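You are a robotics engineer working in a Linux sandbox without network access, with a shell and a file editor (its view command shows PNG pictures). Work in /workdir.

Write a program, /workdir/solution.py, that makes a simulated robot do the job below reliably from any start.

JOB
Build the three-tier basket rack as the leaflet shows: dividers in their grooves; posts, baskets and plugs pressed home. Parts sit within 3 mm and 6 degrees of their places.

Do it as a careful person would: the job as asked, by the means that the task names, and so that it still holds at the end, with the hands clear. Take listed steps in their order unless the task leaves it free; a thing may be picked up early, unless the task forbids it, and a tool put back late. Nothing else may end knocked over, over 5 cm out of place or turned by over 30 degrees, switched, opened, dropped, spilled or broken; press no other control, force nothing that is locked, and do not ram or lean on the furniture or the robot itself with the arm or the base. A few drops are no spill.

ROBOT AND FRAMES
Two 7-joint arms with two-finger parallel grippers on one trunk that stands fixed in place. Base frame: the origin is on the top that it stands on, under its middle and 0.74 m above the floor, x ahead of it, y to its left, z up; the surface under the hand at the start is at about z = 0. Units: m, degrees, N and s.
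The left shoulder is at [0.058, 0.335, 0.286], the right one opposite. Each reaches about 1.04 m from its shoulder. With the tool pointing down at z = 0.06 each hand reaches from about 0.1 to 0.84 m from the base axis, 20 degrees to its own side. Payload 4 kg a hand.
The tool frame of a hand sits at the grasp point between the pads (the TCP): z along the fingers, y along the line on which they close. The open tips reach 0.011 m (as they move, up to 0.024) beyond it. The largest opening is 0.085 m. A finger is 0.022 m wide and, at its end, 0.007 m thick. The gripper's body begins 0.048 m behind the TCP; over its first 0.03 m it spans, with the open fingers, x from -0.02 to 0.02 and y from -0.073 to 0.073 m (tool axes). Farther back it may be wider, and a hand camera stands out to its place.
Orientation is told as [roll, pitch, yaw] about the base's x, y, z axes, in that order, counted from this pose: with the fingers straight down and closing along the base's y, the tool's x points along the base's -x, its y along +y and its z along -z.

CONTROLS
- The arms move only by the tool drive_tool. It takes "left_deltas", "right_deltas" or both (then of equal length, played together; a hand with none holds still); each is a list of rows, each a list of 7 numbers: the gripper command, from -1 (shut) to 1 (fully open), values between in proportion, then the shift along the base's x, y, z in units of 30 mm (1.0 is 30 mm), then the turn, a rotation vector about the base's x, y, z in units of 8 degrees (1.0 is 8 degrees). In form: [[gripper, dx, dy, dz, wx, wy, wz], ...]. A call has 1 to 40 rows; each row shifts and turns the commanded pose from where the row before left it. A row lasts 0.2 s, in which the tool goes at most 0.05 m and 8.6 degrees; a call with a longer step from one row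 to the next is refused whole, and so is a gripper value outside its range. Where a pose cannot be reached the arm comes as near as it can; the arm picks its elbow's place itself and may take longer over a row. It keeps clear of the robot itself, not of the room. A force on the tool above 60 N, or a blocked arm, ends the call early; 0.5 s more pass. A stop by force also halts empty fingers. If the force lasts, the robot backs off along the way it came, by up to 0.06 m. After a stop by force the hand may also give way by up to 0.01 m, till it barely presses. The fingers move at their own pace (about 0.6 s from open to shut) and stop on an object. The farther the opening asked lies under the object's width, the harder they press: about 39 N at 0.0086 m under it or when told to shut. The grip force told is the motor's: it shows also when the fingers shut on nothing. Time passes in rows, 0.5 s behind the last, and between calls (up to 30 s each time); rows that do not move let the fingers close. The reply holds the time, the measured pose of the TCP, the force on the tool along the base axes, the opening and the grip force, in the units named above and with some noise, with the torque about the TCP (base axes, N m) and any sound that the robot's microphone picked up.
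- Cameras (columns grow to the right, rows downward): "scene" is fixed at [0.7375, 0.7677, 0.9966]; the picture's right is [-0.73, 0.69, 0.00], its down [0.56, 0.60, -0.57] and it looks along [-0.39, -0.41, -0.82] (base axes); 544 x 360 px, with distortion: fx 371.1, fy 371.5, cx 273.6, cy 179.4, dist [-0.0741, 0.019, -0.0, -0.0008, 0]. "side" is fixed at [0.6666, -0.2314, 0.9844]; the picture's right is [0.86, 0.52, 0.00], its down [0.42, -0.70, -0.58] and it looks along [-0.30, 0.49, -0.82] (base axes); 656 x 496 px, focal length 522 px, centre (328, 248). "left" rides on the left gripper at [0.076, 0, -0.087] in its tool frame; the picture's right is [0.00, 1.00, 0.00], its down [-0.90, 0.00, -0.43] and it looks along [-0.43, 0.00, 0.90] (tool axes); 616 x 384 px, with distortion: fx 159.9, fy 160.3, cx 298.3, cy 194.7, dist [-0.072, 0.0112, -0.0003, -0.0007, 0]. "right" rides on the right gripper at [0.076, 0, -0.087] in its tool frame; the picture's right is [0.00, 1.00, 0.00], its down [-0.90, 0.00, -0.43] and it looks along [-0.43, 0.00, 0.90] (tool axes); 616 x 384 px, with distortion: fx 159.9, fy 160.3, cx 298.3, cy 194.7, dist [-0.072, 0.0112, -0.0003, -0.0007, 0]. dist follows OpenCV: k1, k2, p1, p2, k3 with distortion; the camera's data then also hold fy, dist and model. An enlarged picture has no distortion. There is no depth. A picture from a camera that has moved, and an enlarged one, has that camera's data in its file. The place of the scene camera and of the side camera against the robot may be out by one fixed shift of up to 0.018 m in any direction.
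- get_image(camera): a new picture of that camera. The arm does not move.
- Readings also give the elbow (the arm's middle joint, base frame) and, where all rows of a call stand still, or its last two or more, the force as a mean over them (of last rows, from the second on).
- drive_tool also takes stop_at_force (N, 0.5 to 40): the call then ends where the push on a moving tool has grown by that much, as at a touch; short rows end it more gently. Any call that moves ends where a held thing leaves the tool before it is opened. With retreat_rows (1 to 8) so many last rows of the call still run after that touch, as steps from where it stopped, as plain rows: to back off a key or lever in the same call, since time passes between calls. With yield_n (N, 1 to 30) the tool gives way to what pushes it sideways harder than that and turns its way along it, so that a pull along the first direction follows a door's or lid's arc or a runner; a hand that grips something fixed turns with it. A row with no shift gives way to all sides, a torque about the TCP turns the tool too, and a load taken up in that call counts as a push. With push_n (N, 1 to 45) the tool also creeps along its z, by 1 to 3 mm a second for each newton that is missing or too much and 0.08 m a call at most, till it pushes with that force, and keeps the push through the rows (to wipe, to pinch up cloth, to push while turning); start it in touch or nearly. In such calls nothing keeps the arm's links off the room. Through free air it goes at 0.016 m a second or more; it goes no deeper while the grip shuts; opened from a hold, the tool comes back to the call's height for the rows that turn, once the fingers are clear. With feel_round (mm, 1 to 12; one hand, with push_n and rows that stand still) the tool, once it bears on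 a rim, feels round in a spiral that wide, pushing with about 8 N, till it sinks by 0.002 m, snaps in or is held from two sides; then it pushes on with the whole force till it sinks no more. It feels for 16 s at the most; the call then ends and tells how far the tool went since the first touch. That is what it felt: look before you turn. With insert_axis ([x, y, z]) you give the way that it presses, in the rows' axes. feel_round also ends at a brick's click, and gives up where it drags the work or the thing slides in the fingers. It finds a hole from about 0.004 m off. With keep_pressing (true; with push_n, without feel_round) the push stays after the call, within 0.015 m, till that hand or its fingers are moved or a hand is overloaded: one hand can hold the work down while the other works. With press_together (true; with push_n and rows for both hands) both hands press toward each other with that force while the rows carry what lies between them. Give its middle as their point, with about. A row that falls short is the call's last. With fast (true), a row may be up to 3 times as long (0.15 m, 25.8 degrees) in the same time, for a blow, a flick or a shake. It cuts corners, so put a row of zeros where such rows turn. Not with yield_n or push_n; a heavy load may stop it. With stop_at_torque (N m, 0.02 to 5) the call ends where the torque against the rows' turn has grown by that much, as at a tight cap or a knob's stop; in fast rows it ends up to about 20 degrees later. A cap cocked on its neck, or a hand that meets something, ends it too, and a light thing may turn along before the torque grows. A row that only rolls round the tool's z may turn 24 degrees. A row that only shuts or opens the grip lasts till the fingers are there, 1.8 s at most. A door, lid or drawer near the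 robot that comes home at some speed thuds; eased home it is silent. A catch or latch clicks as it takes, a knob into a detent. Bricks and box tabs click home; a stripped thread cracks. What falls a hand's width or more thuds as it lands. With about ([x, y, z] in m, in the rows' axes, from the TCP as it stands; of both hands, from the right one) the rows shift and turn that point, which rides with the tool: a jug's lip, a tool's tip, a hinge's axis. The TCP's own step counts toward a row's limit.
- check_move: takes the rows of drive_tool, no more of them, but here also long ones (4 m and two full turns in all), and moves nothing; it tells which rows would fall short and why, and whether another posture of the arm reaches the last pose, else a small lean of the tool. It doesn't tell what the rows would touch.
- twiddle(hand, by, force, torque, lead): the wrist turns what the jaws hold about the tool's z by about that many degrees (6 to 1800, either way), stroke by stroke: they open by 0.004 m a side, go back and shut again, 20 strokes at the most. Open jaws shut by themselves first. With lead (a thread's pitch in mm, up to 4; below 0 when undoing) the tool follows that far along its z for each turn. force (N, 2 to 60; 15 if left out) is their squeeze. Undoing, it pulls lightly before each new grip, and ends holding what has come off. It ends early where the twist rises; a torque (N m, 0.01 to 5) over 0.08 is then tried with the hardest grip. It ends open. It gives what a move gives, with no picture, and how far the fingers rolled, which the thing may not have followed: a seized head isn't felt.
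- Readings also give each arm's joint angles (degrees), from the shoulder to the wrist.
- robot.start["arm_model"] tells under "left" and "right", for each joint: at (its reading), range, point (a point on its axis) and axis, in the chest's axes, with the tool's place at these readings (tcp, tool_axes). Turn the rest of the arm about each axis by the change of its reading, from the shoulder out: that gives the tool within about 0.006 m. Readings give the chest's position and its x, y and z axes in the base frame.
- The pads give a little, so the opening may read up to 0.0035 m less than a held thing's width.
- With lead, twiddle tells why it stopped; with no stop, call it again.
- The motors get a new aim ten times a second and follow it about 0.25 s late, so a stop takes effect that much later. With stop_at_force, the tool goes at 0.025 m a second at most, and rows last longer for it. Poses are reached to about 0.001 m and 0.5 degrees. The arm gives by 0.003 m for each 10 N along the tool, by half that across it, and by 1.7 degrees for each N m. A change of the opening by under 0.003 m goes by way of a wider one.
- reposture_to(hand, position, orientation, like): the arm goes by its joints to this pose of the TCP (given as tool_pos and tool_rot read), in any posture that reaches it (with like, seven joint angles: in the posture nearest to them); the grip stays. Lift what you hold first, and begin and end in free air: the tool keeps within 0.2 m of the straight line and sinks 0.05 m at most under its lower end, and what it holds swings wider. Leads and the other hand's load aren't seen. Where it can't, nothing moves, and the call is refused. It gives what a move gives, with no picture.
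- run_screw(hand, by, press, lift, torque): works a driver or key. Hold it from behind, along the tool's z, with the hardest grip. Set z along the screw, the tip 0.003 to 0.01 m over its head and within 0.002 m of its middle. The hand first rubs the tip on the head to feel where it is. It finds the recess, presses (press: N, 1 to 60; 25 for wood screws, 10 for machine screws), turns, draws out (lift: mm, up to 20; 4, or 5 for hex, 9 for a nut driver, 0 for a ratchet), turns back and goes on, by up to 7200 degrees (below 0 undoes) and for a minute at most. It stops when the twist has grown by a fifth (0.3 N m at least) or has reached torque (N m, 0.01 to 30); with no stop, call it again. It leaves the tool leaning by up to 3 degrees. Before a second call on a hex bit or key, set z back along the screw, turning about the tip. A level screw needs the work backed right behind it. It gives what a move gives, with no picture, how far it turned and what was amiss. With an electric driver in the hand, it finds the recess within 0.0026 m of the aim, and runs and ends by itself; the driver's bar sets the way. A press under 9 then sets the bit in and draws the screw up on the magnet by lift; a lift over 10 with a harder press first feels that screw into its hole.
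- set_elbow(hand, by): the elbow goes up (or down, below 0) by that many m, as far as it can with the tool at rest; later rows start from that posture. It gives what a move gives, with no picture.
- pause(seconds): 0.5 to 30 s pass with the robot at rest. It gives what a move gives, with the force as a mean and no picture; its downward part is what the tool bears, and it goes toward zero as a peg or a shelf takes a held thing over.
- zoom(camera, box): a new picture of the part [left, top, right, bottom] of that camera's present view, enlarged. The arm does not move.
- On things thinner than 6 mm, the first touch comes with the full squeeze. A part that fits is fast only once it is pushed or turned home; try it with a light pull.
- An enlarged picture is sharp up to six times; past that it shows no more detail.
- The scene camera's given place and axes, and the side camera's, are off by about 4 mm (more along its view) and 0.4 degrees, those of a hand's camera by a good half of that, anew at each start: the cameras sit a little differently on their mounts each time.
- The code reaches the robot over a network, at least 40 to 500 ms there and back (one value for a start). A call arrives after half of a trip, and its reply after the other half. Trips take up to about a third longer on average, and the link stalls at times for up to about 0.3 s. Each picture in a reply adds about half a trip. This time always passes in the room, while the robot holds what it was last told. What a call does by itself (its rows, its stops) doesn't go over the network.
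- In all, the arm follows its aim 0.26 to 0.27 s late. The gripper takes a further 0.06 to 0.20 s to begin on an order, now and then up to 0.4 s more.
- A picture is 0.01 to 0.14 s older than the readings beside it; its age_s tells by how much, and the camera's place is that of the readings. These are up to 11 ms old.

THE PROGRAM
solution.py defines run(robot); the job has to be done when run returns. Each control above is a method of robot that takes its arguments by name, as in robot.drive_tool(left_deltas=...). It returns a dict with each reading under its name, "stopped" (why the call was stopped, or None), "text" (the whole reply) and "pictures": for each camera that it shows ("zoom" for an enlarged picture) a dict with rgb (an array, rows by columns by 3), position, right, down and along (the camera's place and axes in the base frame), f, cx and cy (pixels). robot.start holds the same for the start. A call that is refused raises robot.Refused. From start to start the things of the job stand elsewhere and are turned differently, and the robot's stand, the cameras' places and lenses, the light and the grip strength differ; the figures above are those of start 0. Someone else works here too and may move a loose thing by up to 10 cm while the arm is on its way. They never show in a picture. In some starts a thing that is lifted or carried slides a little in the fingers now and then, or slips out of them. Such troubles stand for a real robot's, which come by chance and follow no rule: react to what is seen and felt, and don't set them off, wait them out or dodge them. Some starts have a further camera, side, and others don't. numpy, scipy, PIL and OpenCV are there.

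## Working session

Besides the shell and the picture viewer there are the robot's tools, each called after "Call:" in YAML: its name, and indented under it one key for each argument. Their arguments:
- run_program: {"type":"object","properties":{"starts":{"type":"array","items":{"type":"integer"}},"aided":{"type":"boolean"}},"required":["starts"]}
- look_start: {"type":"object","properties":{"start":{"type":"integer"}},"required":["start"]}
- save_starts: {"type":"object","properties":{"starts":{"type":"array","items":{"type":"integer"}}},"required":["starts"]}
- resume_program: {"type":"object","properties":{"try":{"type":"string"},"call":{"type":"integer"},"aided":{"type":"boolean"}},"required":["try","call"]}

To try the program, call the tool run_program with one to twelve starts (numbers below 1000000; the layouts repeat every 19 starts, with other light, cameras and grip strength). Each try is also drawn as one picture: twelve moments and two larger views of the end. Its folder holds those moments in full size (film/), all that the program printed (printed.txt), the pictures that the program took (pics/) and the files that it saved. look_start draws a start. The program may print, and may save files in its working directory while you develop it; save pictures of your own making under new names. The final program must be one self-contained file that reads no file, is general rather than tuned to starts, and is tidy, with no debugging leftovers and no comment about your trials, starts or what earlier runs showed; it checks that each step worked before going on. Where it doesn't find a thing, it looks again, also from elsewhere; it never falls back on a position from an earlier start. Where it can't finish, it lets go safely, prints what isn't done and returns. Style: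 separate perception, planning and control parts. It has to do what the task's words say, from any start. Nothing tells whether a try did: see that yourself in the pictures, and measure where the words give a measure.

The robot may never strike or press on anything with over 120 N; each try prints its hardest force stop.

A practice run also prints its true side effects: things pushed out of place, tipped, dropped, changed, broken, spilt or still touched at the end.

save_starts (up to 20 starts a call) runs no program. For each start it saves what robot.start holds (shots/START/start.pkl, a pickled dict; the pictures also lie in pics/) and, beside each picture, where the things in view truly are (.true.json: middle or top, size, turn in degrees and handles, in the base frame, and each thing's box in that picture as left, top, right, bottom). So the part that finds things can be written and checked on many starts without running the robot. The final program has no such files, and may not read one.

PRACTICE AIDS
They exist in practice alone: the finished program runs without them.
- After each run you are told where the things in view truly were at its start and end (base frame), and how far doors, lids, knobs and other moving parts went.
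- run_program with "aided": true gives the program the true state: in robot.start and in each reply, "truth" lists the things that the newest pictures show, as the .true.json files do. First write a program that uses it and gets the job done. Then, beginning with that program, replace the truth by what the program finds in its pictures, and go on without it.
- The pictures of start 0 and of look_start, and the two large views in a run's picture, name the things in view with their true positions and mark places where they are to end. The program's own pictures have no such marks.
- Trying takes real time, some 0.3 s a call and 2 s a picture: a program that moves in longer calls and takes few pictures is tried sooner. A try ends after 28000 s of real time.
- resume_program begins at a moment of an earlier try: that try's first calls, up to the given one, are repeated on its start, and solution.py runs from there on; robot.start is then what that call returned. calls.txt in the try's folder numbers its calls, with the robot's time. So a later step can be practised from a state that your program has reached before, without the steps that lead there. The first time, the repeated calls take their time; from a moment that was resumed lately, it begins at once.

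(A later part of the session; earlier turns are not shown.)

```bash
cd /workdir && cat src/50_job.py
```

```text
# ======================================================================================
# The job: looking for parts, and building the rack
# ======================================================================================

def area_corners(area, height=BOARD):
    return lattice(area[::2], area[1::2], (height,))


def area_around(place, reach):
    return np.r_[place[:2] - reach, place[:2] + reach]


class Scout:
    """Points the cameras, and keeps the workshop up to date with what they see."""

    AREA = (0.08, -0.29, 0.54, 0.79)
    BASKET_TOPS = {"blue": (BLUE_TOP,), "pink": (BOARD + BASKET_HEIGHT, TABLE + BASKET_HEIGHT),
                   "yellow": (BOARD + BASKET_HEIGHT, TABLE + BASKET_HEIGHT)}
    SUPPORT = 0.5

    def __init__(self, station, workshop):
        self.station, self.workshop = station, workshop

    def _look(self, points, distance, slant, bearing=None):
        """A picture of the points by the nearer hand, or else by the other; None where neither can."""
        for hand in HANDS[::1 if np.mean(points, 0)[1] > 0.22 else -1]:
            self.station.use(hand)
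            view = self.station.look(hand, points, distance, slant, bearing, least=2)
            if view:
                return view
        return None

    def _sweep(self, bearing):
        """Pictures of the work area strip by strip, each with the area that it shows."""
        x0, y0, x1, y1 = self.AREA
        for low, high in itertools.pairwise(np.linspace(y0, y1, 5)):
            view = self._look(area_corners((x0, low, x1, high)), 0.42, 25, bearing)
            if view:
                yield view, (x0, max(y0, low - 0.14), x1, min(y1, high + 0.14))

    def _circle(self, place):
        """Pictures of what is round a place from several sides, each with the area that it shows."""
        area = area_around(place, 0.15)
        for bearing in (0, 90, -90, 180):
            view = self._look(area_corners(area), 0.33, 20, bearing)
            if view:
                yield view, area

    def _note_basket(self, colour, views):
        sightings = [find_basket(view, colour, self.BASKET_TOPS[colour]) for view, _ in views]
        sighting = max(filter(None, sightings), key=lambda sighting: len(sighting.holes), default=None)
        return sighting and Part("basket", at_rest(sighting.pose, self.BASKET_TOPS[colour]), colour, colour == "blue")

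    def _note(self, kind, views, stances):
        """Adds the best fits for the parts of a kind that are still missing."""
        known = [part for part in self.workshop.parts if part.kind in (*COUNT, "leg")]
        fits = distinct(kind, [fit for view, area in views for fit in search(view, kind, stances, area, known)])
        fits = [fit for fit in fits if fit.support > self.SUPPORT and not any(
            part.kind in (*COUNT, "leg") for part in self.workshop.near(middle_of(kind, fit.pose), 0.004))]
        for fit in fits[:self.workshop.missing(kind)]:
            self.workshop.add(Part(kind, fit.pose))

    def _calibrate(self, blue):
        sightings = []
        for hand in HANDS:
            self.station.use(hand)
            for wrist, distance, slant in ((-100, 0.20, 10), (-30, 0.27, 45), (35, 0.32, 8), (100, 0.22, 30)):
                view = self.station.look(hand, transform(blue.pose, BASKET_HULL), distance, slant, wrist=wrist)
                sightings.append(view and sight_basket(view, "blue", blue.pose, FREE))
        sightings = [sighting for sighting in sightings if sighting and gap_between(sighting.pose, blue.pose) < 0.012]
        if len(sightings) < 4:
            raise Trouble("the blue basket is not seen well enough to set the cameras by it")
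        blue.pose = calibrate(sightings, [self.station.cameras[hand].mount for hand in HANDS], BLUE_TOP)

    def survey(self):
        """Finds the kit. Until it is known, the arms keep above its tallest part."""
        workshop = self.workshop
        workshop.ground.pose = pose_of((BOARD + POST_LENGTH) * UP)
        for bearing in (0, 50, -50):
            views = list(self._sweep(bearing))
            for colour in ("blue", "pink", "yellow"):
                basket = None if any(part.colour == colour for part in workshop.parts) else self._note_basket(colour, views)
                if basket:
                    workshop.add(basket)
                    if colour == "blue":
                        self._calibrate(basket)
            for kind, surfaces in (("post", (BOARD,)), ("divider", (BOARD,)), ("plug", (BOARD, TABLE))):
                if workshop.missing(kind):
                    self._note(kind, views, [pose for surface in surfaces for pose in standing(kind, surface)])
            if not any(map(workshop.missing, ("basket", "post", "divider"))):
                break
        workshop.ground.pose = pose_of(BOARD * UP)
        if not any(part.colour == "blue" for part in workshop.parts):
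            raise Trouble("the blue basket is not to be seen")

    def find(self, kind, colour, place=None):
        """Looks for a part that is missing, first round the place where it last was."""
        missing = self.workshop.missing(kind)
        for shot in itertools.chain(self._circle(place) if place is not None else (), *map(self._sweep, (0, 50, -50))):
            if kind == "basket":
                basket = self._note_basket(colour, [shot])
                if basket:
                    self.workshop.add(basket)
            else:
                self._note(kind, [shot], [pose for surface in (BOARD, TABLE) for pose in standing(kind, surface)])
            if self.workshop.missing(kind) < missing:
                return self.workshop.loose(kind, colour)[-1]
        raise Trouble(f"no loose {colour} {kind} is to be seen".replace("  ", " "))

    def confirm(self, hand, part):
        """Whether the hand's camera sees a loose part about where it was; if so, its pose is brought up to date."""
        camera = self.station.cameras[hand]
        if part.kind == "basket":
            view = camera.view(corners_of(part.kind, part.pose, 0.012), 1.3)
            sighting = sight_basket(view, part.colour, part.pose, FREE, 40)
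            pose = sighting and rim_agrees(view, part.colour, sighting.pose) and at_rest(sighting.pose, self.BASKET_TOPS[part.colour])
        else:
            view = camera.view(corners_of(part.kind, part.pose, 0.02))
            stances = [pose for surface in (BOARD, TABLE) for pose in standing(part.kind, surface)]
            fits = search(view, part.kind, stances, area_around(part.pose[:3, 3], 0.015), tries=8)
            pose = bool(fits) and fits[0].support > self.SUPPORT and fits[0].pose
        if not isinstance(pose, np.ndarray):
            return False
        part.pose = turned_like(part.kind, pose, part.pose)
        return True

    def measure_basket(self, hand, basket, view=None):
        """Brings the place of a basket of the rack up to date, if the hand's camera sees its floor."""
        view = view or self.station.cameras[hand].view(transform(basket.pose, HOLES), 2)
        sighting = sight_basket(view, basket.colour, basket.pose)
        if sighting and gap_between(sighting.pose, basket.pose) < 0.008:
            basket.pose = sighting.pose

    def measure_posts(self, basket):
        """Where the next basket has to go, in this one's frame, to meet the tops of the posts."""
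        places = [pose_of(socket + (POST_LENGTH - SPIGOT) * UP) for socket in SOCKETS]
        view = self._look(np.vstack([corners_of("post", basket.pose @ place) for place in places]), 0.27, 0)
        if view is None:
            return pose_of(TIER * UP)
        self.measure_basket(None, basket, view)
        tops = []
        for place in places:
            guess = basket.pose @ place
            fit = Matcher([view], "post", guess, (0.001, 0.001, 0.0003, 0.012, 0.012, 0), guess @ pose_of(-POST_LENGTH * UP)).best()
            tops.append((fit.pose if fit.support > 0.4 else guess)[:3, 3])
        return fit_on_points(pose_of(TIER * UP), SOCKETS, transform(inverse(basket.pose), tops))

    def measure_load(self, arm):
        """Finds how a held part sits in the fingers. After a failed try the other hand's camera looks as well."""
        load, camera = arm.load, self.station.cameras[arm.hand]
        kind, guess = load.part.kind, arm.load_pose
        if kind == "basket":
            sighting = sight_basket(camera.view(transform(guess, HOLES)), load.part.colour, guess, FREE)
            if sighting:
                load.pose = inverse(arm.pose) @ sighting.pose
            return
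        corners = corners_of(kind, guess, 0.012)
        views = [camera.view(corners)] if kind != "divider" else []
        if load.tries:
            normal = arm.pose[:3, 1] * np.sign(arm.pose[:3, 1] @ (self.station.other(arm.hand).pose - arm.pose)[:3, 3])
            views.append(self.station.look(self.station.other(arm.hand).hand, corners, 0.33, 60, np.degrees(np.arctan2(normal[1], normal[0]))))
            self.station.mind(arm.hand)
            if views[-1]:
                for finger in finger_corners(arm.opening):
                    views[-1].hide(transform(arm.pose, finger))
        views = list(filter(None, views))
        if views:
            doubt = (0.003, 0.0005, 0.003, 0.004, 0.06, 0.004)
            fit = Matcher(views, kind, guess, doubt, arm.pose @ pose_of((0, 0, 0.012))).best()
            foot = (0, 0, -HEIGHT[kind])
            if fit.support > 0.4 and (load.tries or np.linalg.norm(transform(fit.pose, foot) - transform(guess, foot)) > 0.0025):
                load.pose = inverse(arm.pose) @ fit.pose

    def seen_in_place(self, part, base, local):
        """Whether a picture shows the part in its place on a basket."""
        kind = part.kind
        bearing = yaw_of(part.pose) + 90 if kind == "divider" else None
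        for turn in (0, 180):
            view = self._look(corners_of(kind, part.pose, 0.04), 0.22, 22, bearing and bearing + turn)
            if view is None:
                continue
            self.measure_basket(None, base, view)
            guess = base.pose @ local
            fit = Matcher([view], kind, guess, (0.003, 0.003, 0.002, 0.04, 0.04, 0.03 * (kind == "divider"))).best()
            if fit.support > 0.3 and np.abs(corners_of(kind, fit.pose) - corners_of(kind, guess)).max() < 0.0035:
                return True
        return False


class Builder:
    """Takes the leaflet's steps."""

    ENTRY = {"post": SPIGOT, "plug": PLUG_HEIGHT - PLUG_DOME, "basket": 0.010, "divider": 0.045}
    MOST_FAILURES = 8

    def __init__(self, robot):
        self.workshop = Workshop()
        self.station = Station(robot, self.workshop)
        self.scout = Scout(self.station, self.workshop)
        self.steps = leaflet()

    @property
    def open_slots(self):
        return [slot for step in self.steps for slot in step if slot.part is None]

    @property
    def loaded_arm(self):
        return next((arm for arm in self.station.arms.values() if arm.load), None)

    def build(self):
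        self.scout.survey()
        for step in self.steps:
            failures = 0
            while slots := [slot for slot in step if slot.part is None]:
                try:
                    self.fill_one(slots)
                except Trouble as trouble:
                    failures += 1
                    if failures > self.MOST_FAILURES:
                        raise
                    print(f"{slots[0].name}: {trouble}; trying again")
                    self.recover(trouble)

    def recover(self, trouble):
        if isinstance(trouble, Slipped):
            self.workshop.parts.remove(trouble.part)

    def fill_one(self, slots):
        kind, base = slots[0].kind, self.workshop.basket(slots[0].base)
        if not self.loaded_arm:
            if kind == "basket":
                slots[0].pose = self.scout.measure_posts(base)
            self.fetch(kind, slots[0].colour, [base.pose @ slot.pose for slot in slots])
        arm = self.loaded_arm
        part = arm.load.part
        slot, local = self.bring(arm, base, slots)
        seat_part = {"basket": self.seat_basket, "divider": self.seat_divider}.get(kind, self.seat_peg)
        seat_part(arm, base, local)
        slot.part = part

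    # --- Taking a part ---

    def choose_grasp(self, kind, colour, seats):
        """The hand and grasp for one of the loose parts. Those that stand by a loose basket go first."""
        baskets = [part.pose[:3, 3] for part in self.workshop.parts if part.kind == "basket" and not part.fitted] or [self.workshop.middle]
        if not self.workshop.loose(kind, colour):
            self.scout.find(kind, colour)
        for part in sorted(self.workshop.loose(kind, colour), key=lambda part: np.linalg.norm(baskets - part.pose[:3, 3], axis=1).min()):
            grasps = {hand: plan_grasp(self.station.mind(hand, True).planner, self.station.arms[hand].posture, part, seats) for hand in HANDS}
            for hand in sorted(filter(grasps.get, HANDS), key=lambda hand: grasps[hand].cost + 0.6 * self.station.is_parked(hand)):
                arm, grasp = self.station.arms[hand], grasps[hand]
                if arm.planner.route(arm.posture, grasp.posture, grasp.hold.opening):
                    return hand, grasp
        raise Trouble(f"no hand can bring a {kind} to its place")

    def approach(self, kind, colour, seats):
        """Brings an open hand above a part that is seen to be there."""
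        hand, grasp = self.choose_grasp(kind, colour, seats)
        arm, part, before = self.station.use(hand), grasp.part, grasp.part.pose
        arm.set_opening(grasp.hold.opening)
        above = shifted(grasp.pose, grasp.retreat)
        if kind == "divider":
            above = shifted(above, 0.045 * grasp.pose[:3, 1])
        arm.travel(above, arm.linkage.solve(above, near=grasp.posture)[0][0])
        if self.scout.confirm(hand, part):
            arm.move_to(shifted(grasp.pose, grasp.retreat))
            return arm, grasp
        self.workshop.parts.remove(part)
        found = self.scout.find(kind, colour, before[:3, 3])
        if gap_between(found.pose, before) > 0.006:
            raise Trouble(f"the {part.name} was not where it had been seen")
        grasp.part, found.pose = found, turned_like(kind, found.pose, before)
        self.station.use(hand).travel(shifted(grasp.pose, grasp.retreat), grasp.posture)
        return arm, grasp

    def fetch(self, kind, colour, seats):
        arm, grasp = self.approach(kind, colour, seats)
        part, hold = grasp.part, grasp.hold
        arm.probe(-grasp.retreat, 6)
        miss = (grasp.pose - arm.pose)[:3, 3]
        blocked = abs(miss[2]) > 0.003
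        if not blocked:
            if np.linalg.norm(miss) > 0.0012:
                arm.move_to(grasp.pose)
            arm.set_opening(0)
        if blocked or abs(arm.opening - hold.width) > min(0.004, 0.6 * hold.width):
            width = arm.opening
            arm.planner.shunned.append(grasp.pose)
            arm.set_opening(hold.opening)
            arm.glide(grasp.retreat)
            raise Trouble("the fingers met something" if blocked else f"the fingers shut at {width * 1000:.0f} mm")
        self.workshop.vacant.append(Part(kind, part.pose))
        arm.load = Load(part, inverse(hold.pose), hold)
        if arm.probe(HOVER[kind] * UP, 12):
            raise Trouble(f"the {part.name} does not come free")

    # --- Putting it in ---

    def bring(self, arm, base, slots):
        """Carries the load above one of the slots; gives that slot and the part's pose in it."""
        for _ in range(3):
            self.station.mind(arm.hand)
            plan = plan_seat(arm.planner, arm.posture, arm.load, [base.pose @ slot.pose for slot in slots])
            if plan is None:
                raise Trouble(f"the {arm.hand} hand cannot reach a place with the {arm.load.part.name}")
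            which, seat, posture = plan
            local, before = inverse(base.pose) @ seat, arm.load.pose
            arm.travel(shifted(seat @ inverse(before), HOVER[slots[0].kind] * UP), posture)
            self.scout.measure_load(arm)
            if angle_between(before, arm.load.pose) < 5:
                break
        if slots[0].kind != "basket":
            self.scout.measure_basket(arm.hand, base)
        return slots[which], local

    def feel_for_seat(self, arm, seat, offsets, entered):
        """Lowers the load at each offset in turn, until it is found to have entered."""
        kind = arm.load.part.kind
        clear = self.ENTRY[kind] + 0.007
        arm.load.tries += 1
        for offset in offsets:
            arm.move_to(shifted(seat @ inverse(arm.load.pose), offset + clear * UP), 0.0007)
            arm.probe(-(clear + 0.005) * UP, 4)
            if entered():
                return
            arm.probe((seat[2, 3] + clear - arm.load_pose[2, 3]) * UP, 8)
        arm.glide((HOVER[kind] - clear) * UP)
        raise Trouble(f"the {arm.load.part.name} did not go in")

    def let_go(self, arm, pose, fitted):
        part, hold, arm.load = arm.load.part, arm.load.hold, None
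        part.pose, part.fitted = pose, fitted
        arm.set_opening(hold.opening)
        arm.glide(HOVER[part.kind] * UP)
        return part

    def press(self, place, force, touching):
        """Presses down on a place with one finger tip; gives how far above the place the tip ended."""
        retreat = 0.035 * UP
        plans = {hand: plan_press(self.station.mind(hand, True).planner, self.station.arms[hand].posture, place, retreat, touching)
                 for hand in HANDS}
        hand = min(HANDS, key=lambda hand: plans[hand][0] + 1.5 * self.station.is_parked(hand) if plans[hand] else np.inf)
        if plans[hand] is None:
            raise Trouble("no hand reaches the place to press on")
        _, goal, posture = plans[hand]
        arm = self.station.use(hand)
        arm.set_opening(0)
        arm.travel(shifted(goal, retreat), posture)
        if arm.probe(-retreat - 0.005 * UP, 3):
            arm.push_down(force)
        height = arm.pose[2, 3] - goal[2, 3]
        arm.glide(retreat + 0.02 * UP)
        return height

    def seat_peg(self, arm, base, local):
        """Presses a post or a plug into its socket."""
        seat, link = base.pose @ local, self.station.link
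        snaps = link.snaps

        def entered():
            arm.push_down(14)
            return -0.012 < arm.load_pose[2, 3] - seat[2, 3] < 0.005

        self.feel_for_seat(arm, seat, search_pattern(0.0032)[:(1, 7, 13)[min(arm.load.tries, 2)]], entered)
        if link.snaps == snaps:
            arm.push_down(22)
        part = self.let_go(arm, seat, True)
        if link.snaps == snaps and not self.scout.seen_in_place(part, base, local):
            self.workshop.parts.remove(part)
            raise Trouble(f"the {part.name} is not in its socket")

    def seat_divider(self, arm, base, local):
        seat = base.pose @ local
        offsets = [across * seat[:3, 1] for across in (0, 0.002, -0.002)]
        self.feel_for_seat(arm, seat, offsets[:3 if arm.load.tries else 1], lambda: arm.load_pose[2, 3] - seat[2, 3] < 0.008)
        part = self.let_go(arm, seat, True)
        height = self.press(seat[:3, 3], 6, [part, base])
        if abs(height) > 0.003 or not self.scout.seen_in_place(part, base, local):
            part.fitted = False
            raise Trouble("the divider is not in its grooves")

    def seat_basket(self, arm, base, local):
        seat, link = base.pose @ local, self.station.link
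        snaps = link.snaps

        def entered():
            self.scout.measure_load(arm)
            return link.snaps > snaps or (transform(arm.load_pose, SOCKETS)[:, 2] - seat[2, 3]).max() < 0.006

        self.feel_for_seat(arm, seat, search_pattern(0.0025)[:(1, 7, 13)[min(arm.load.tries, 2)]], entered)
        part = self.let_go(arm, seat, True)
        self.press(transform(seat, (0, 0, FLOOR_LEVEL)), 14, [part])
        view = self.station.cameras[arm.hand].view(transform(seat, HOLES), 2)
        self.scout.measure_basket(arm.hand, part, view)

    def finish(self):
        for hand in HANDS:
            self.station.park(hand)


def run(robot):
    builder = Builder(robot)
    try:
        builder.build()
    except Trouble as trouble:
        print(f"Giving up: {trouble}.")
    builder.finish()
    for slot in builder.open_slots:
        print(f"Not done: the {slot.name}.")
    if not builder.open_slots:
        print("The rack is built.")
```

```bash
cd /workdir && cat dev/build dev/debug.py dev/off.py dev/fake.py; ls runs; ls shots | head -30
```

```text
#!/bin/bash
# dev/build            -> final file;   dev/build extra.py ... -> with debug and extras appended
cd /workdir
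if [ $# -eq 0 ]; then cat src/*.py > solution.py; else cat src/*.py dev/debug.py "$@" > solution.py; fi
python -c "import ast;ast.parse(open('solution.py').read())" && wc -l solution.py


# ---------------------------------------------------------------- development only
import builtins, pickle, sys, traceback, time as _time
np.set_printoptions(suppress=True, precision=4, linewidth=200)
_log = open('log.txt', 'w')
def log(*a): builtins.print(*a, file=_log, flush=True)
def print(*a): log('PRINT', *a); builtins.print(*a)
_call = Link.call
_n = [0]
_truth = []
_B = []
def _moved(r):
    T = r.get('truth') or []
    for t in T:
        c = np.array(t['centre']); same = [u for u in _truth if u['name'] == t['name']]
        u = min(same, key=lambda u: np.linalg.norm(c - u['centre'])) if same else None
        if u is None or np.linalg.norm(c - u['centre']) > 0.0015 or abs(t['tilt'] - u['tilt']) > 1:
            log('      TRUE', t['name'], t['centre'], 'yaw', t['yaw'], 'tilt', t['tilt']); _truth.append(t)
def ps(P): return f'{(P[:3,3]*1000).round(1)} {Rotation.from_matrix(P[:3,:3]).as_euler("xyz",degrees=True).round(1)}'
def _caller():
    names = [f.name for f in traceback.extract_stack()]
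    return next((n for n in names[::-1] if n in ('_sweep', '_circle', '_calibrate', 'confirm', 'measure_posts', 'measure_load', 'seen_in_place', 'measure_basket', 'seat_basket') or n.startswith('x_')), names[-5])
def _logged(self, control, **a):
    _n[0] += 1
    checks, self.checks = self.checks, []
    try:
        r = _call(self, control, **a)
    except Trouble as e:
        log(f'#{_n[0]} {control} REFUSED', str(e)[:300], a); raise
    finally:
        self.checks = checks
    if control in ('zoom', 'get_image'):
        tag = _caller()
        for k, p in r['pictures'].items():
            q = dict(p); q['readings'] = {k: v for k, v in self.readings.items() if k.startswith(('left_', 'right_', 'truth'))}; q['camera'] = a['camera']
            q['rgb'] = None; q['tag'] = tag
            if _B:
                q['parts'] = [(x.kind, x.colour, x.fitted, x.pose) for x in _B[0].workshop.parts]
                arm = _B[0].loaded_arm; q['load'] = arm and (arm.load.part.kind, arm.load.part.colour, arm.load_pose, arm.hand)
            cv2.imwrite(f'c{_n[0]:04d}.png', p['rgb'][:, :, ::-1]); pickle.dump(q, open(f'c{_n[0]:04d}.pkl', 'wb'))
        log(f'#{_n[0]} {control}', a['camera'], tag); _moved(r)
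    else:
        h = a.get('hand') or ('left' if 'left_deltas' in a else 'right')
        d = ''
        if control == 'drive_tool':
            rows = np.array(a[h + '_deltas']); d = f'g={rows[-1,0]:.2f} d={(rows[:,1:4].sum(0)*30).round(1)} ' + ' '.join(f'{k[:4]}={v}' for k, v in a.items() if 'deltas' not in k and 'axis' not in k)
        if control == 'reposture_to':
            d = f"err={((np.array(r[h+'_tool_pos'])-a['position'])*1000).round(1)} dq={np.abs(np.array(r[h+'_joint angles'])-a['like']).max():.1f}"
        log(f"#{_n[0]} t={r['t']:.1f} {h[0]} {control[:5]} {d} -> {r[h+'_tool_pos']} {r[h+'_tool_rot']} F{r[h+'_contact_force']} T{r[h+'_ft_torque']} w={r[h+'_grip_width']}", 'STOP:' + str(r['stopped'])[:90] if r['stopped'] else '')
        for l in r['text'].split('\n'):
            if not l.startswith(('t:', 'left_', 'right_', 'chest', 'stopped')) and 'allow a turn' not in l and 'as much as was asked' not in l and l.strip(): log('      >>', l[:330])
    for check in checks: check()
    return r
Link.call = _logged
def _after(owner, name, fn):
    old = getattr(owner, name) if not isinstance(owner, dict) else owner[name]
    def new(*a, **k):
        t = _time.process_time(); r = old(*a, **k); m = fn(r, *a, **k)
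        if m: log(f'  @{name}', m, f'({_time.process_time() - t:.1f}s)')
        return r
    if isinstance(owner, dict): owner[name] = new
    else: setattr(owner, name, new)
_G = globals()
_after(Builder, '__init__', lambda r, s, robot: _B.append(s))
_after(_G, 'search', lambda r, v, kind, *a, **k: f'{kind} ' + ' '.join(f'{f.support:.2f}@{(middle_of(kind, f.pose)*1000).round().astype(int).tolist()}' for f in r[:10] if f.support > 0.3))
_after(_G, 'sight_basket', lambda r, v, c, g, *a, **k: _caller() != '_sweep' and f'{c} ' + (f'{len(r.holes)} {ps(r.pose)} d={ps(inverse(g) @ r.pose)}' if r else 'None'))
_after(_G, 'rim_agrees', lambda r, *a: str(r))
_after(Matcher, 'best', lambda r, s, *a: f'{s.kind} {r.support:.2f} {ps(r.pose)} d={ps(inverse(s._pose(np.zeros(6))) @ r.pose)} foot={((transform(r.pose, (0, 0, -HEIGHT[s.kind])) - transform(s._pose(np.zeros(6)), (0, 0, -HEIGHT[s.kind]))) * 1000).round(1)}')
def _cal(r, s, blue):
    pickle.dump({h: s.station.cameras[h].mount for h in HANDS}, open('mounts.pk', 'wb'))
    return f'{ps(blue.pose)} {[np.r_[s.station.cameras[h].mount[:3] * 1000, np.degrees(s.station.cameras[h].mount[3:])].round(2) for h in HANDS]}'
_after(Scout, '_calibrate', _cal)
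_after(Scout, 'survey', lambda r, s: '\n' + '\n'.join(f'    {p.name} {ps(p.pose)}' for p in s.workshop.parts if p.kind in COUNT))
_after(Scout, 'measure_posts', lambda r, *a: ps(r))
_after(Scout, 'seen_in_place', lambda r, *a: str(r))
_after(Scout, 'confirm', lambda r, s, h, p: f'{r} {ps(p.pose)}')
_after(Builder, 'choose_grasp', lambda r, *a, **k: f'===== {r[1].part.name} {r[1].part.pose[:3, 3]} {r[0]} hold {r[1].hold.cost:.2f} cost {r[1].cost:.2f}')
_after(Builder, 'bring', lambda r, s, arm, base, slots: f'seat {ps(base.pose @ r[1])}')
_after(Builder, 'press', lambda r, *a, **k: f'height {r * 1000:.1f}')
_route = Planner.route
def _timed_route(self, *a, **k):
    t = _time.process_time(); r = _route(self, *a, **k); t = _time.process_time() - t
    if t > 2 or r is None: log(f'  @route {r and len(r)} ({t:.1f}s)')
    return r
Planner.route = _timed_route
_feel = Builder.feel_for_seat
def _feel2(self, arm, seat, offsets, entered):
    def e():
        d0 = (arm.load_pose - seat)[:3, 3] * 1000; r = entered()
        log('  @entered', arm.load.part.kind, r, 'touch', d0.round(1), 'then', ((arm.load_pose - seat)[:3, 3] * 1000).round(1)); return r
    return _feel(self, arm, seat, offsets, e)
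Builder.feel_for_seat = _feel2
_run = run
def run(robot):
    try: _run(robot)
    except Exception: log(traceback.format_exc()); builtins.print('CRASH')
"""offline helpers"""
import glob,os,pickle,sys,time
exec(''.join(open(f).read() for f in sorted(glob.glob('/workdir/src/*.py'))))
sys.path.insert(0,'/workdir/tmp'); from mont import mont
np.set_printoptions(suppress=True,precision=4,linewidth=170)
def load(path,mounts=None):
    p=pickle.load(open(path+'.pkl','rb'))
    if p.get('rgb') is None: p['rgb']=cv2.imread(path+'.png')[:,:,::-1].copy()
    cam=p.get('camera') or p.get('hand')
    v=View(p,mounts[cam] if mounts and cam in mounts else np.zeros(6)); v.raw=p; v.name=os.path.basename(path); v.cam=cam; return v
def draw(v,pts,col=(255,0,0),im=None,s=2,px=False):
    if im is None: im=cv2.resize(v.rgb[:,:,::-1],None,fx=s,fy=s,interpolation=cv2.INTER_CUBIC)
    for u in (pts if px else v.project(pts)).reshape(-1,2):
        if np.abs(u).max()<5000: cv2.circle(im,(int((u[0]+.5)*s),int((u[1]+.5)*s)),1,col[::-1],-1)
    return im
def ps(P): return f'{(P[:3,3]*1000).round(1)} {Rotation.from_matrix(P[:3,:3]).as_euler("xyz",degrees=True).round(2)}'
def tool(v,h=None):
    R=v.raw['readings']; h=h or v.cam; r,p,y=R[h+'_tool_rot']; return tool_pose(R[h+'_tool_pos'],y,p,r),R[h+'_grip_width']
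def views(run,tags=None):
    out=[]
    for d in sorted(glob.glob('/workdir/runs/'+run)):
        mp=[f for f in (d+'/mounts2.pk',d+'/mounts.pk') if os.path.exists(f)]; M=pickle.load(open(mp[0],'rb')) if mp else None
        for f in sorted(glob.glob(d+'/c*.pkl')):
            if tags and pickle.load(open(f,'rb'))['tag'] not in tags: continue
            v=load(f[:-4],M); v.path=f[:-4]; v.tag=v.raw['tag']; v.run=d.split('start')[-1]; v.truth=v.raw['readings'].get('truth') or []
            for h in HANDS:
                T,w=tool(v,h)
                for c in finger_corners(w):
                    if (transform(inverse(v.pose)@T,c)[:,2]>0.02).all(): v.hide(transform(T,c))
            out.append(v)
    return out
def tpose(t):
    k=[k for k in HEIGHT if k in t['name']][0]; return level_pose(np.array(t['centre'])+(0,0,HEIGHT[k]/2),t['yaw']-90*(k=='divider'))
def show(v,kind,P,im=None,col=(255,0,0),s=2,n=200): return draw(v,outline(v,kind,P,n)[0],col,im,s)
def cropto(v,im,pts,s=2,size=(380,380),label=''):
    u=v.project(pts)*s; c=(u.min(0)+u.max(0))/2; h=max(np.ptp(u,axis=0).max()*0.6,40)
    A=np.array([[size[0]/2/h,0,size[0]/2-c[0]*size[0]/2/h],[0,size[0]/2/h,size[1]/2-c[1]*size[0]/2/h]]); o=cv2.warpAffine(im,A,size); cv2.putText(o,label,(4,14),0,0.45,(0,0,255),1); return o
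def sheet(ims,cols=4):
    ims=list(ims)
    while len(ims)%cols: ims.append(ims[0]*0)
    cv2.imwrite('/workdir/tmp/m.png',np.vstack([np.hstack(ims[i:i+cols]) for i in range(0,len(ims),cols)]))
"""dry run of the job with an ideal robot and given perception: python dev/fake.py 0,1,2"""
import sys,os,pickle,numpy as np,time,glob,json
os.makedirs('/workdir/tmp/fake',exist_ok=True); os.chdir('/workdir/tmp/fake')
SRC=''.join(open(f).read() for f in sorted(glob.glob('/workdir/src/*.py')))
exec(SRC)
class Fake:
    class Refused(Exception): pass
    def __init__(s,n):
        s.start=pickle.load(open(f'/workdir/shots/{n}/start.pkl','rb')); s.r=dict(s.start); s.r['text']=''; s.L={h:Linkage(s.start,h) for h in HANDS}
        s.q={h:np.radians(s.start[h+'_joint angles']) for h in HANDS}; s.width=0; s.far=0; s.high=0; s.pics=0
    def out(s,h):
        P=s.L[h].forward(s.q[h])[0][0]
        s.r[h+'_tool_pos']=P[:3,3].round(4).tolist(); s.r[h+'_tool_rot']=Rotation.from_matrix(P[:3,:3]@FINGERS_DOWN).as_euler('xyz',degrees=True).round(1).tolist(); s.r[h+'_joint angles']=np.degrees(s.q[h]).round(1).tolist()
        if B and B[0].loaded_arm: s.far=max(s.far,P[0,3]); s.high=max(s.high,P[2,3])
        return dict(s.r,pictures={})
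    def reposture_to(s,hand,position,orientation,like):
        s.r['text']=''; s.r['t']+=0.8+0.052*np.abs(np.array(like)-np.degrees(s.q[hand])).max(); s.q[hand]=np.radians(like); return s.out(hand)
    def drive_tool(s,left_deltas=None,right_deltas=None,**kw):
        h='left' if left_deltas else 'right'; rows=np.array(left_deltas or right_deltas); P=s.L[h].forward(s.q[h])[0][0]
        P[:3,3]+=rows[:,1:4].sum(0)*0.03; s.q[h]=s.L[h].solve(P,near=s.q[h])[0][0]; s.r['t']+=0.2*len(rows)+0.7
        s.r['text']='heard: snap' if 'push_n' in kw else ''
        s.r[h+'_grip_width']=max(s.width,float(np.interp(rows[-1,0],Arm.COMMANDS,Arm.OPENINGS)))
        if rows[-1,0]>-1: s.width=0 if B[0].loaded_arm is None and s.held else s.width; s.held=False
        else: s.held=True
        return s.out(h)
    held=False
    def zoom(s,camera,box):
        s.pics+=1; p=dict(s.start['pictures'][camera]); p['rgb']=p['rgb']*0; return dict(s.r,pictures={'zoom':p})
B=[]
def truth(n):
    T={}
    for f in glob.glob(f'/workdir/shots/{n}/pics/*.true.json'):
        j=json.load(open(f))
        for t in (j if isinstance(j,list) else next(v for v in j.values() if isinstance(v,list))): T[t['name'],tuple(t['centre'])]=t
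    return list(T.values())
def setup(n,R,plugs):
    T=truth(n); dx=0.05*(n==12)
    def tp(t):
        k=[k for k in HEIGHT if k in t['name']][0]; return level_pose(np.array(t['centre'])+(0,0,HEIGHT[k]/2),t['yaw']-90*(k=='divider'))
    def nb(s,colour,views):
        if colour=='blue': return Part('basket',level_pose((0.218+dx,0.3,BLUE_TOP),90),'blue',True)
        t=[t for t in T if colour in t['name']]
        return Part('basket',tp(t[0]) if t else level_pose((0.218+dx,0.62,0.06),90),colour)
    def note(s,kind,views,st):
        P={'post':[level_pose((x+dx,y,0.1195)) for x in (.35,.415) for y in (-.105,-.059,-.013,.033)],'divider':[level_pose((.385+dx,y,.061)) for y in (.55,.595,.64,.685)],
           'plug':([tp(t) for t in T if 'plug' in t['name']]+[level_pose(p) for p in plugs])[:4]}[kind]
        for p in P: s.workshop.add(Part(kind,p))
    Scout._note_basket=nb; Scout._note=note
    Scout.confirm=lambda s,h,p: True
    Scout.measure_basket=lambda *a,**k: None
    Scout.measure_load=lambda *a,**k: None
    def cal(s,blue):
        for hand in HANDS:
            s.station.use(hand)
            for wrist, distance, slant in ((-100, 0.20, 10), (-30, 0.27, 45), (35, 0.32, 8), (100, 0.22, 30)):
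                if not s.station.look(hand, transform(blue.pose, BASKET_HULL), distance, slant, wrist=wrist): print('no calib look',hand,wrist)
    Scout._calibrate=cal
    Matcher.best=lambda s,*a: Fit(s._pose(np.zeros(6)),1,1)
    Builder.__init__=lambda s,r,o=INIT: (o(s,r),B.insert(0,s))[0]
    def cg(s,*a,o=CG,**k):
        t=time.time(); r=o(s,*a,**k); R.width=r[1].hold.width; R.held=False
        if V: print(f"t={R.r['t']:.0f} {r[1].part.name} {r[1].part.pose[:3,3].round(3)} {r[0]} hold {r[1].hold.cost:.2f} cost {r[1].cost:.2f} ({time.time()-t:.1f}s) far {R.far:.2f} high {R.high:.2f}"); R.far=R.high=0
        R.costs.append(f'{r[0][0]}{r[1].cost:.1f}'); return r
    Builder.choose_grasp=cg
    def pr(s,*a,o=PR,**k): o(s,*a,**k); return 0
    Builder.press=pr
INIT,CG,PR=Builder.__init__,Builder.choose_grasp,Builder.press
if __name__=='__main__':
  V=len(sys.argv)>2
  for n in eval(f'[{sys.argv[1]}]'):
    R=Fake(n); R.costs=[]; B.clear(); setup(n,R,[(0.171,0.147,0.035),(0.488,-0.151,0.023),(0.323,0.308,0.035),(0.49,0.437,0.023)])
    t=time.time(); run(R); print(n,' '.join(R.costs),f"sim {R.r['t']:.0f} wall {time.time()-t:.0f} pics {R.pics} far {R.far:.2f}")
002_start7
003_start7
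004_start0
005_start0
006_start0
007_start0
008_start0
008_start3
009_start0
009_start3
009_start5
009_start7
010_start0
010_start3
011_start15
011_start3
011_start5
011_start7
012_start0
012_start1
012_start10
012_start11
012_start12
012_start13
012_start14
012_start2
012_start4
012_start6
012_start8
012_start9
013_start0
013_start1
013_start10
013_start11
013_start2
013_start9
014_start1
0
1
10
11
12
13
14
15
16
17
18
19
2
3
4
5
6
7
8
9
```

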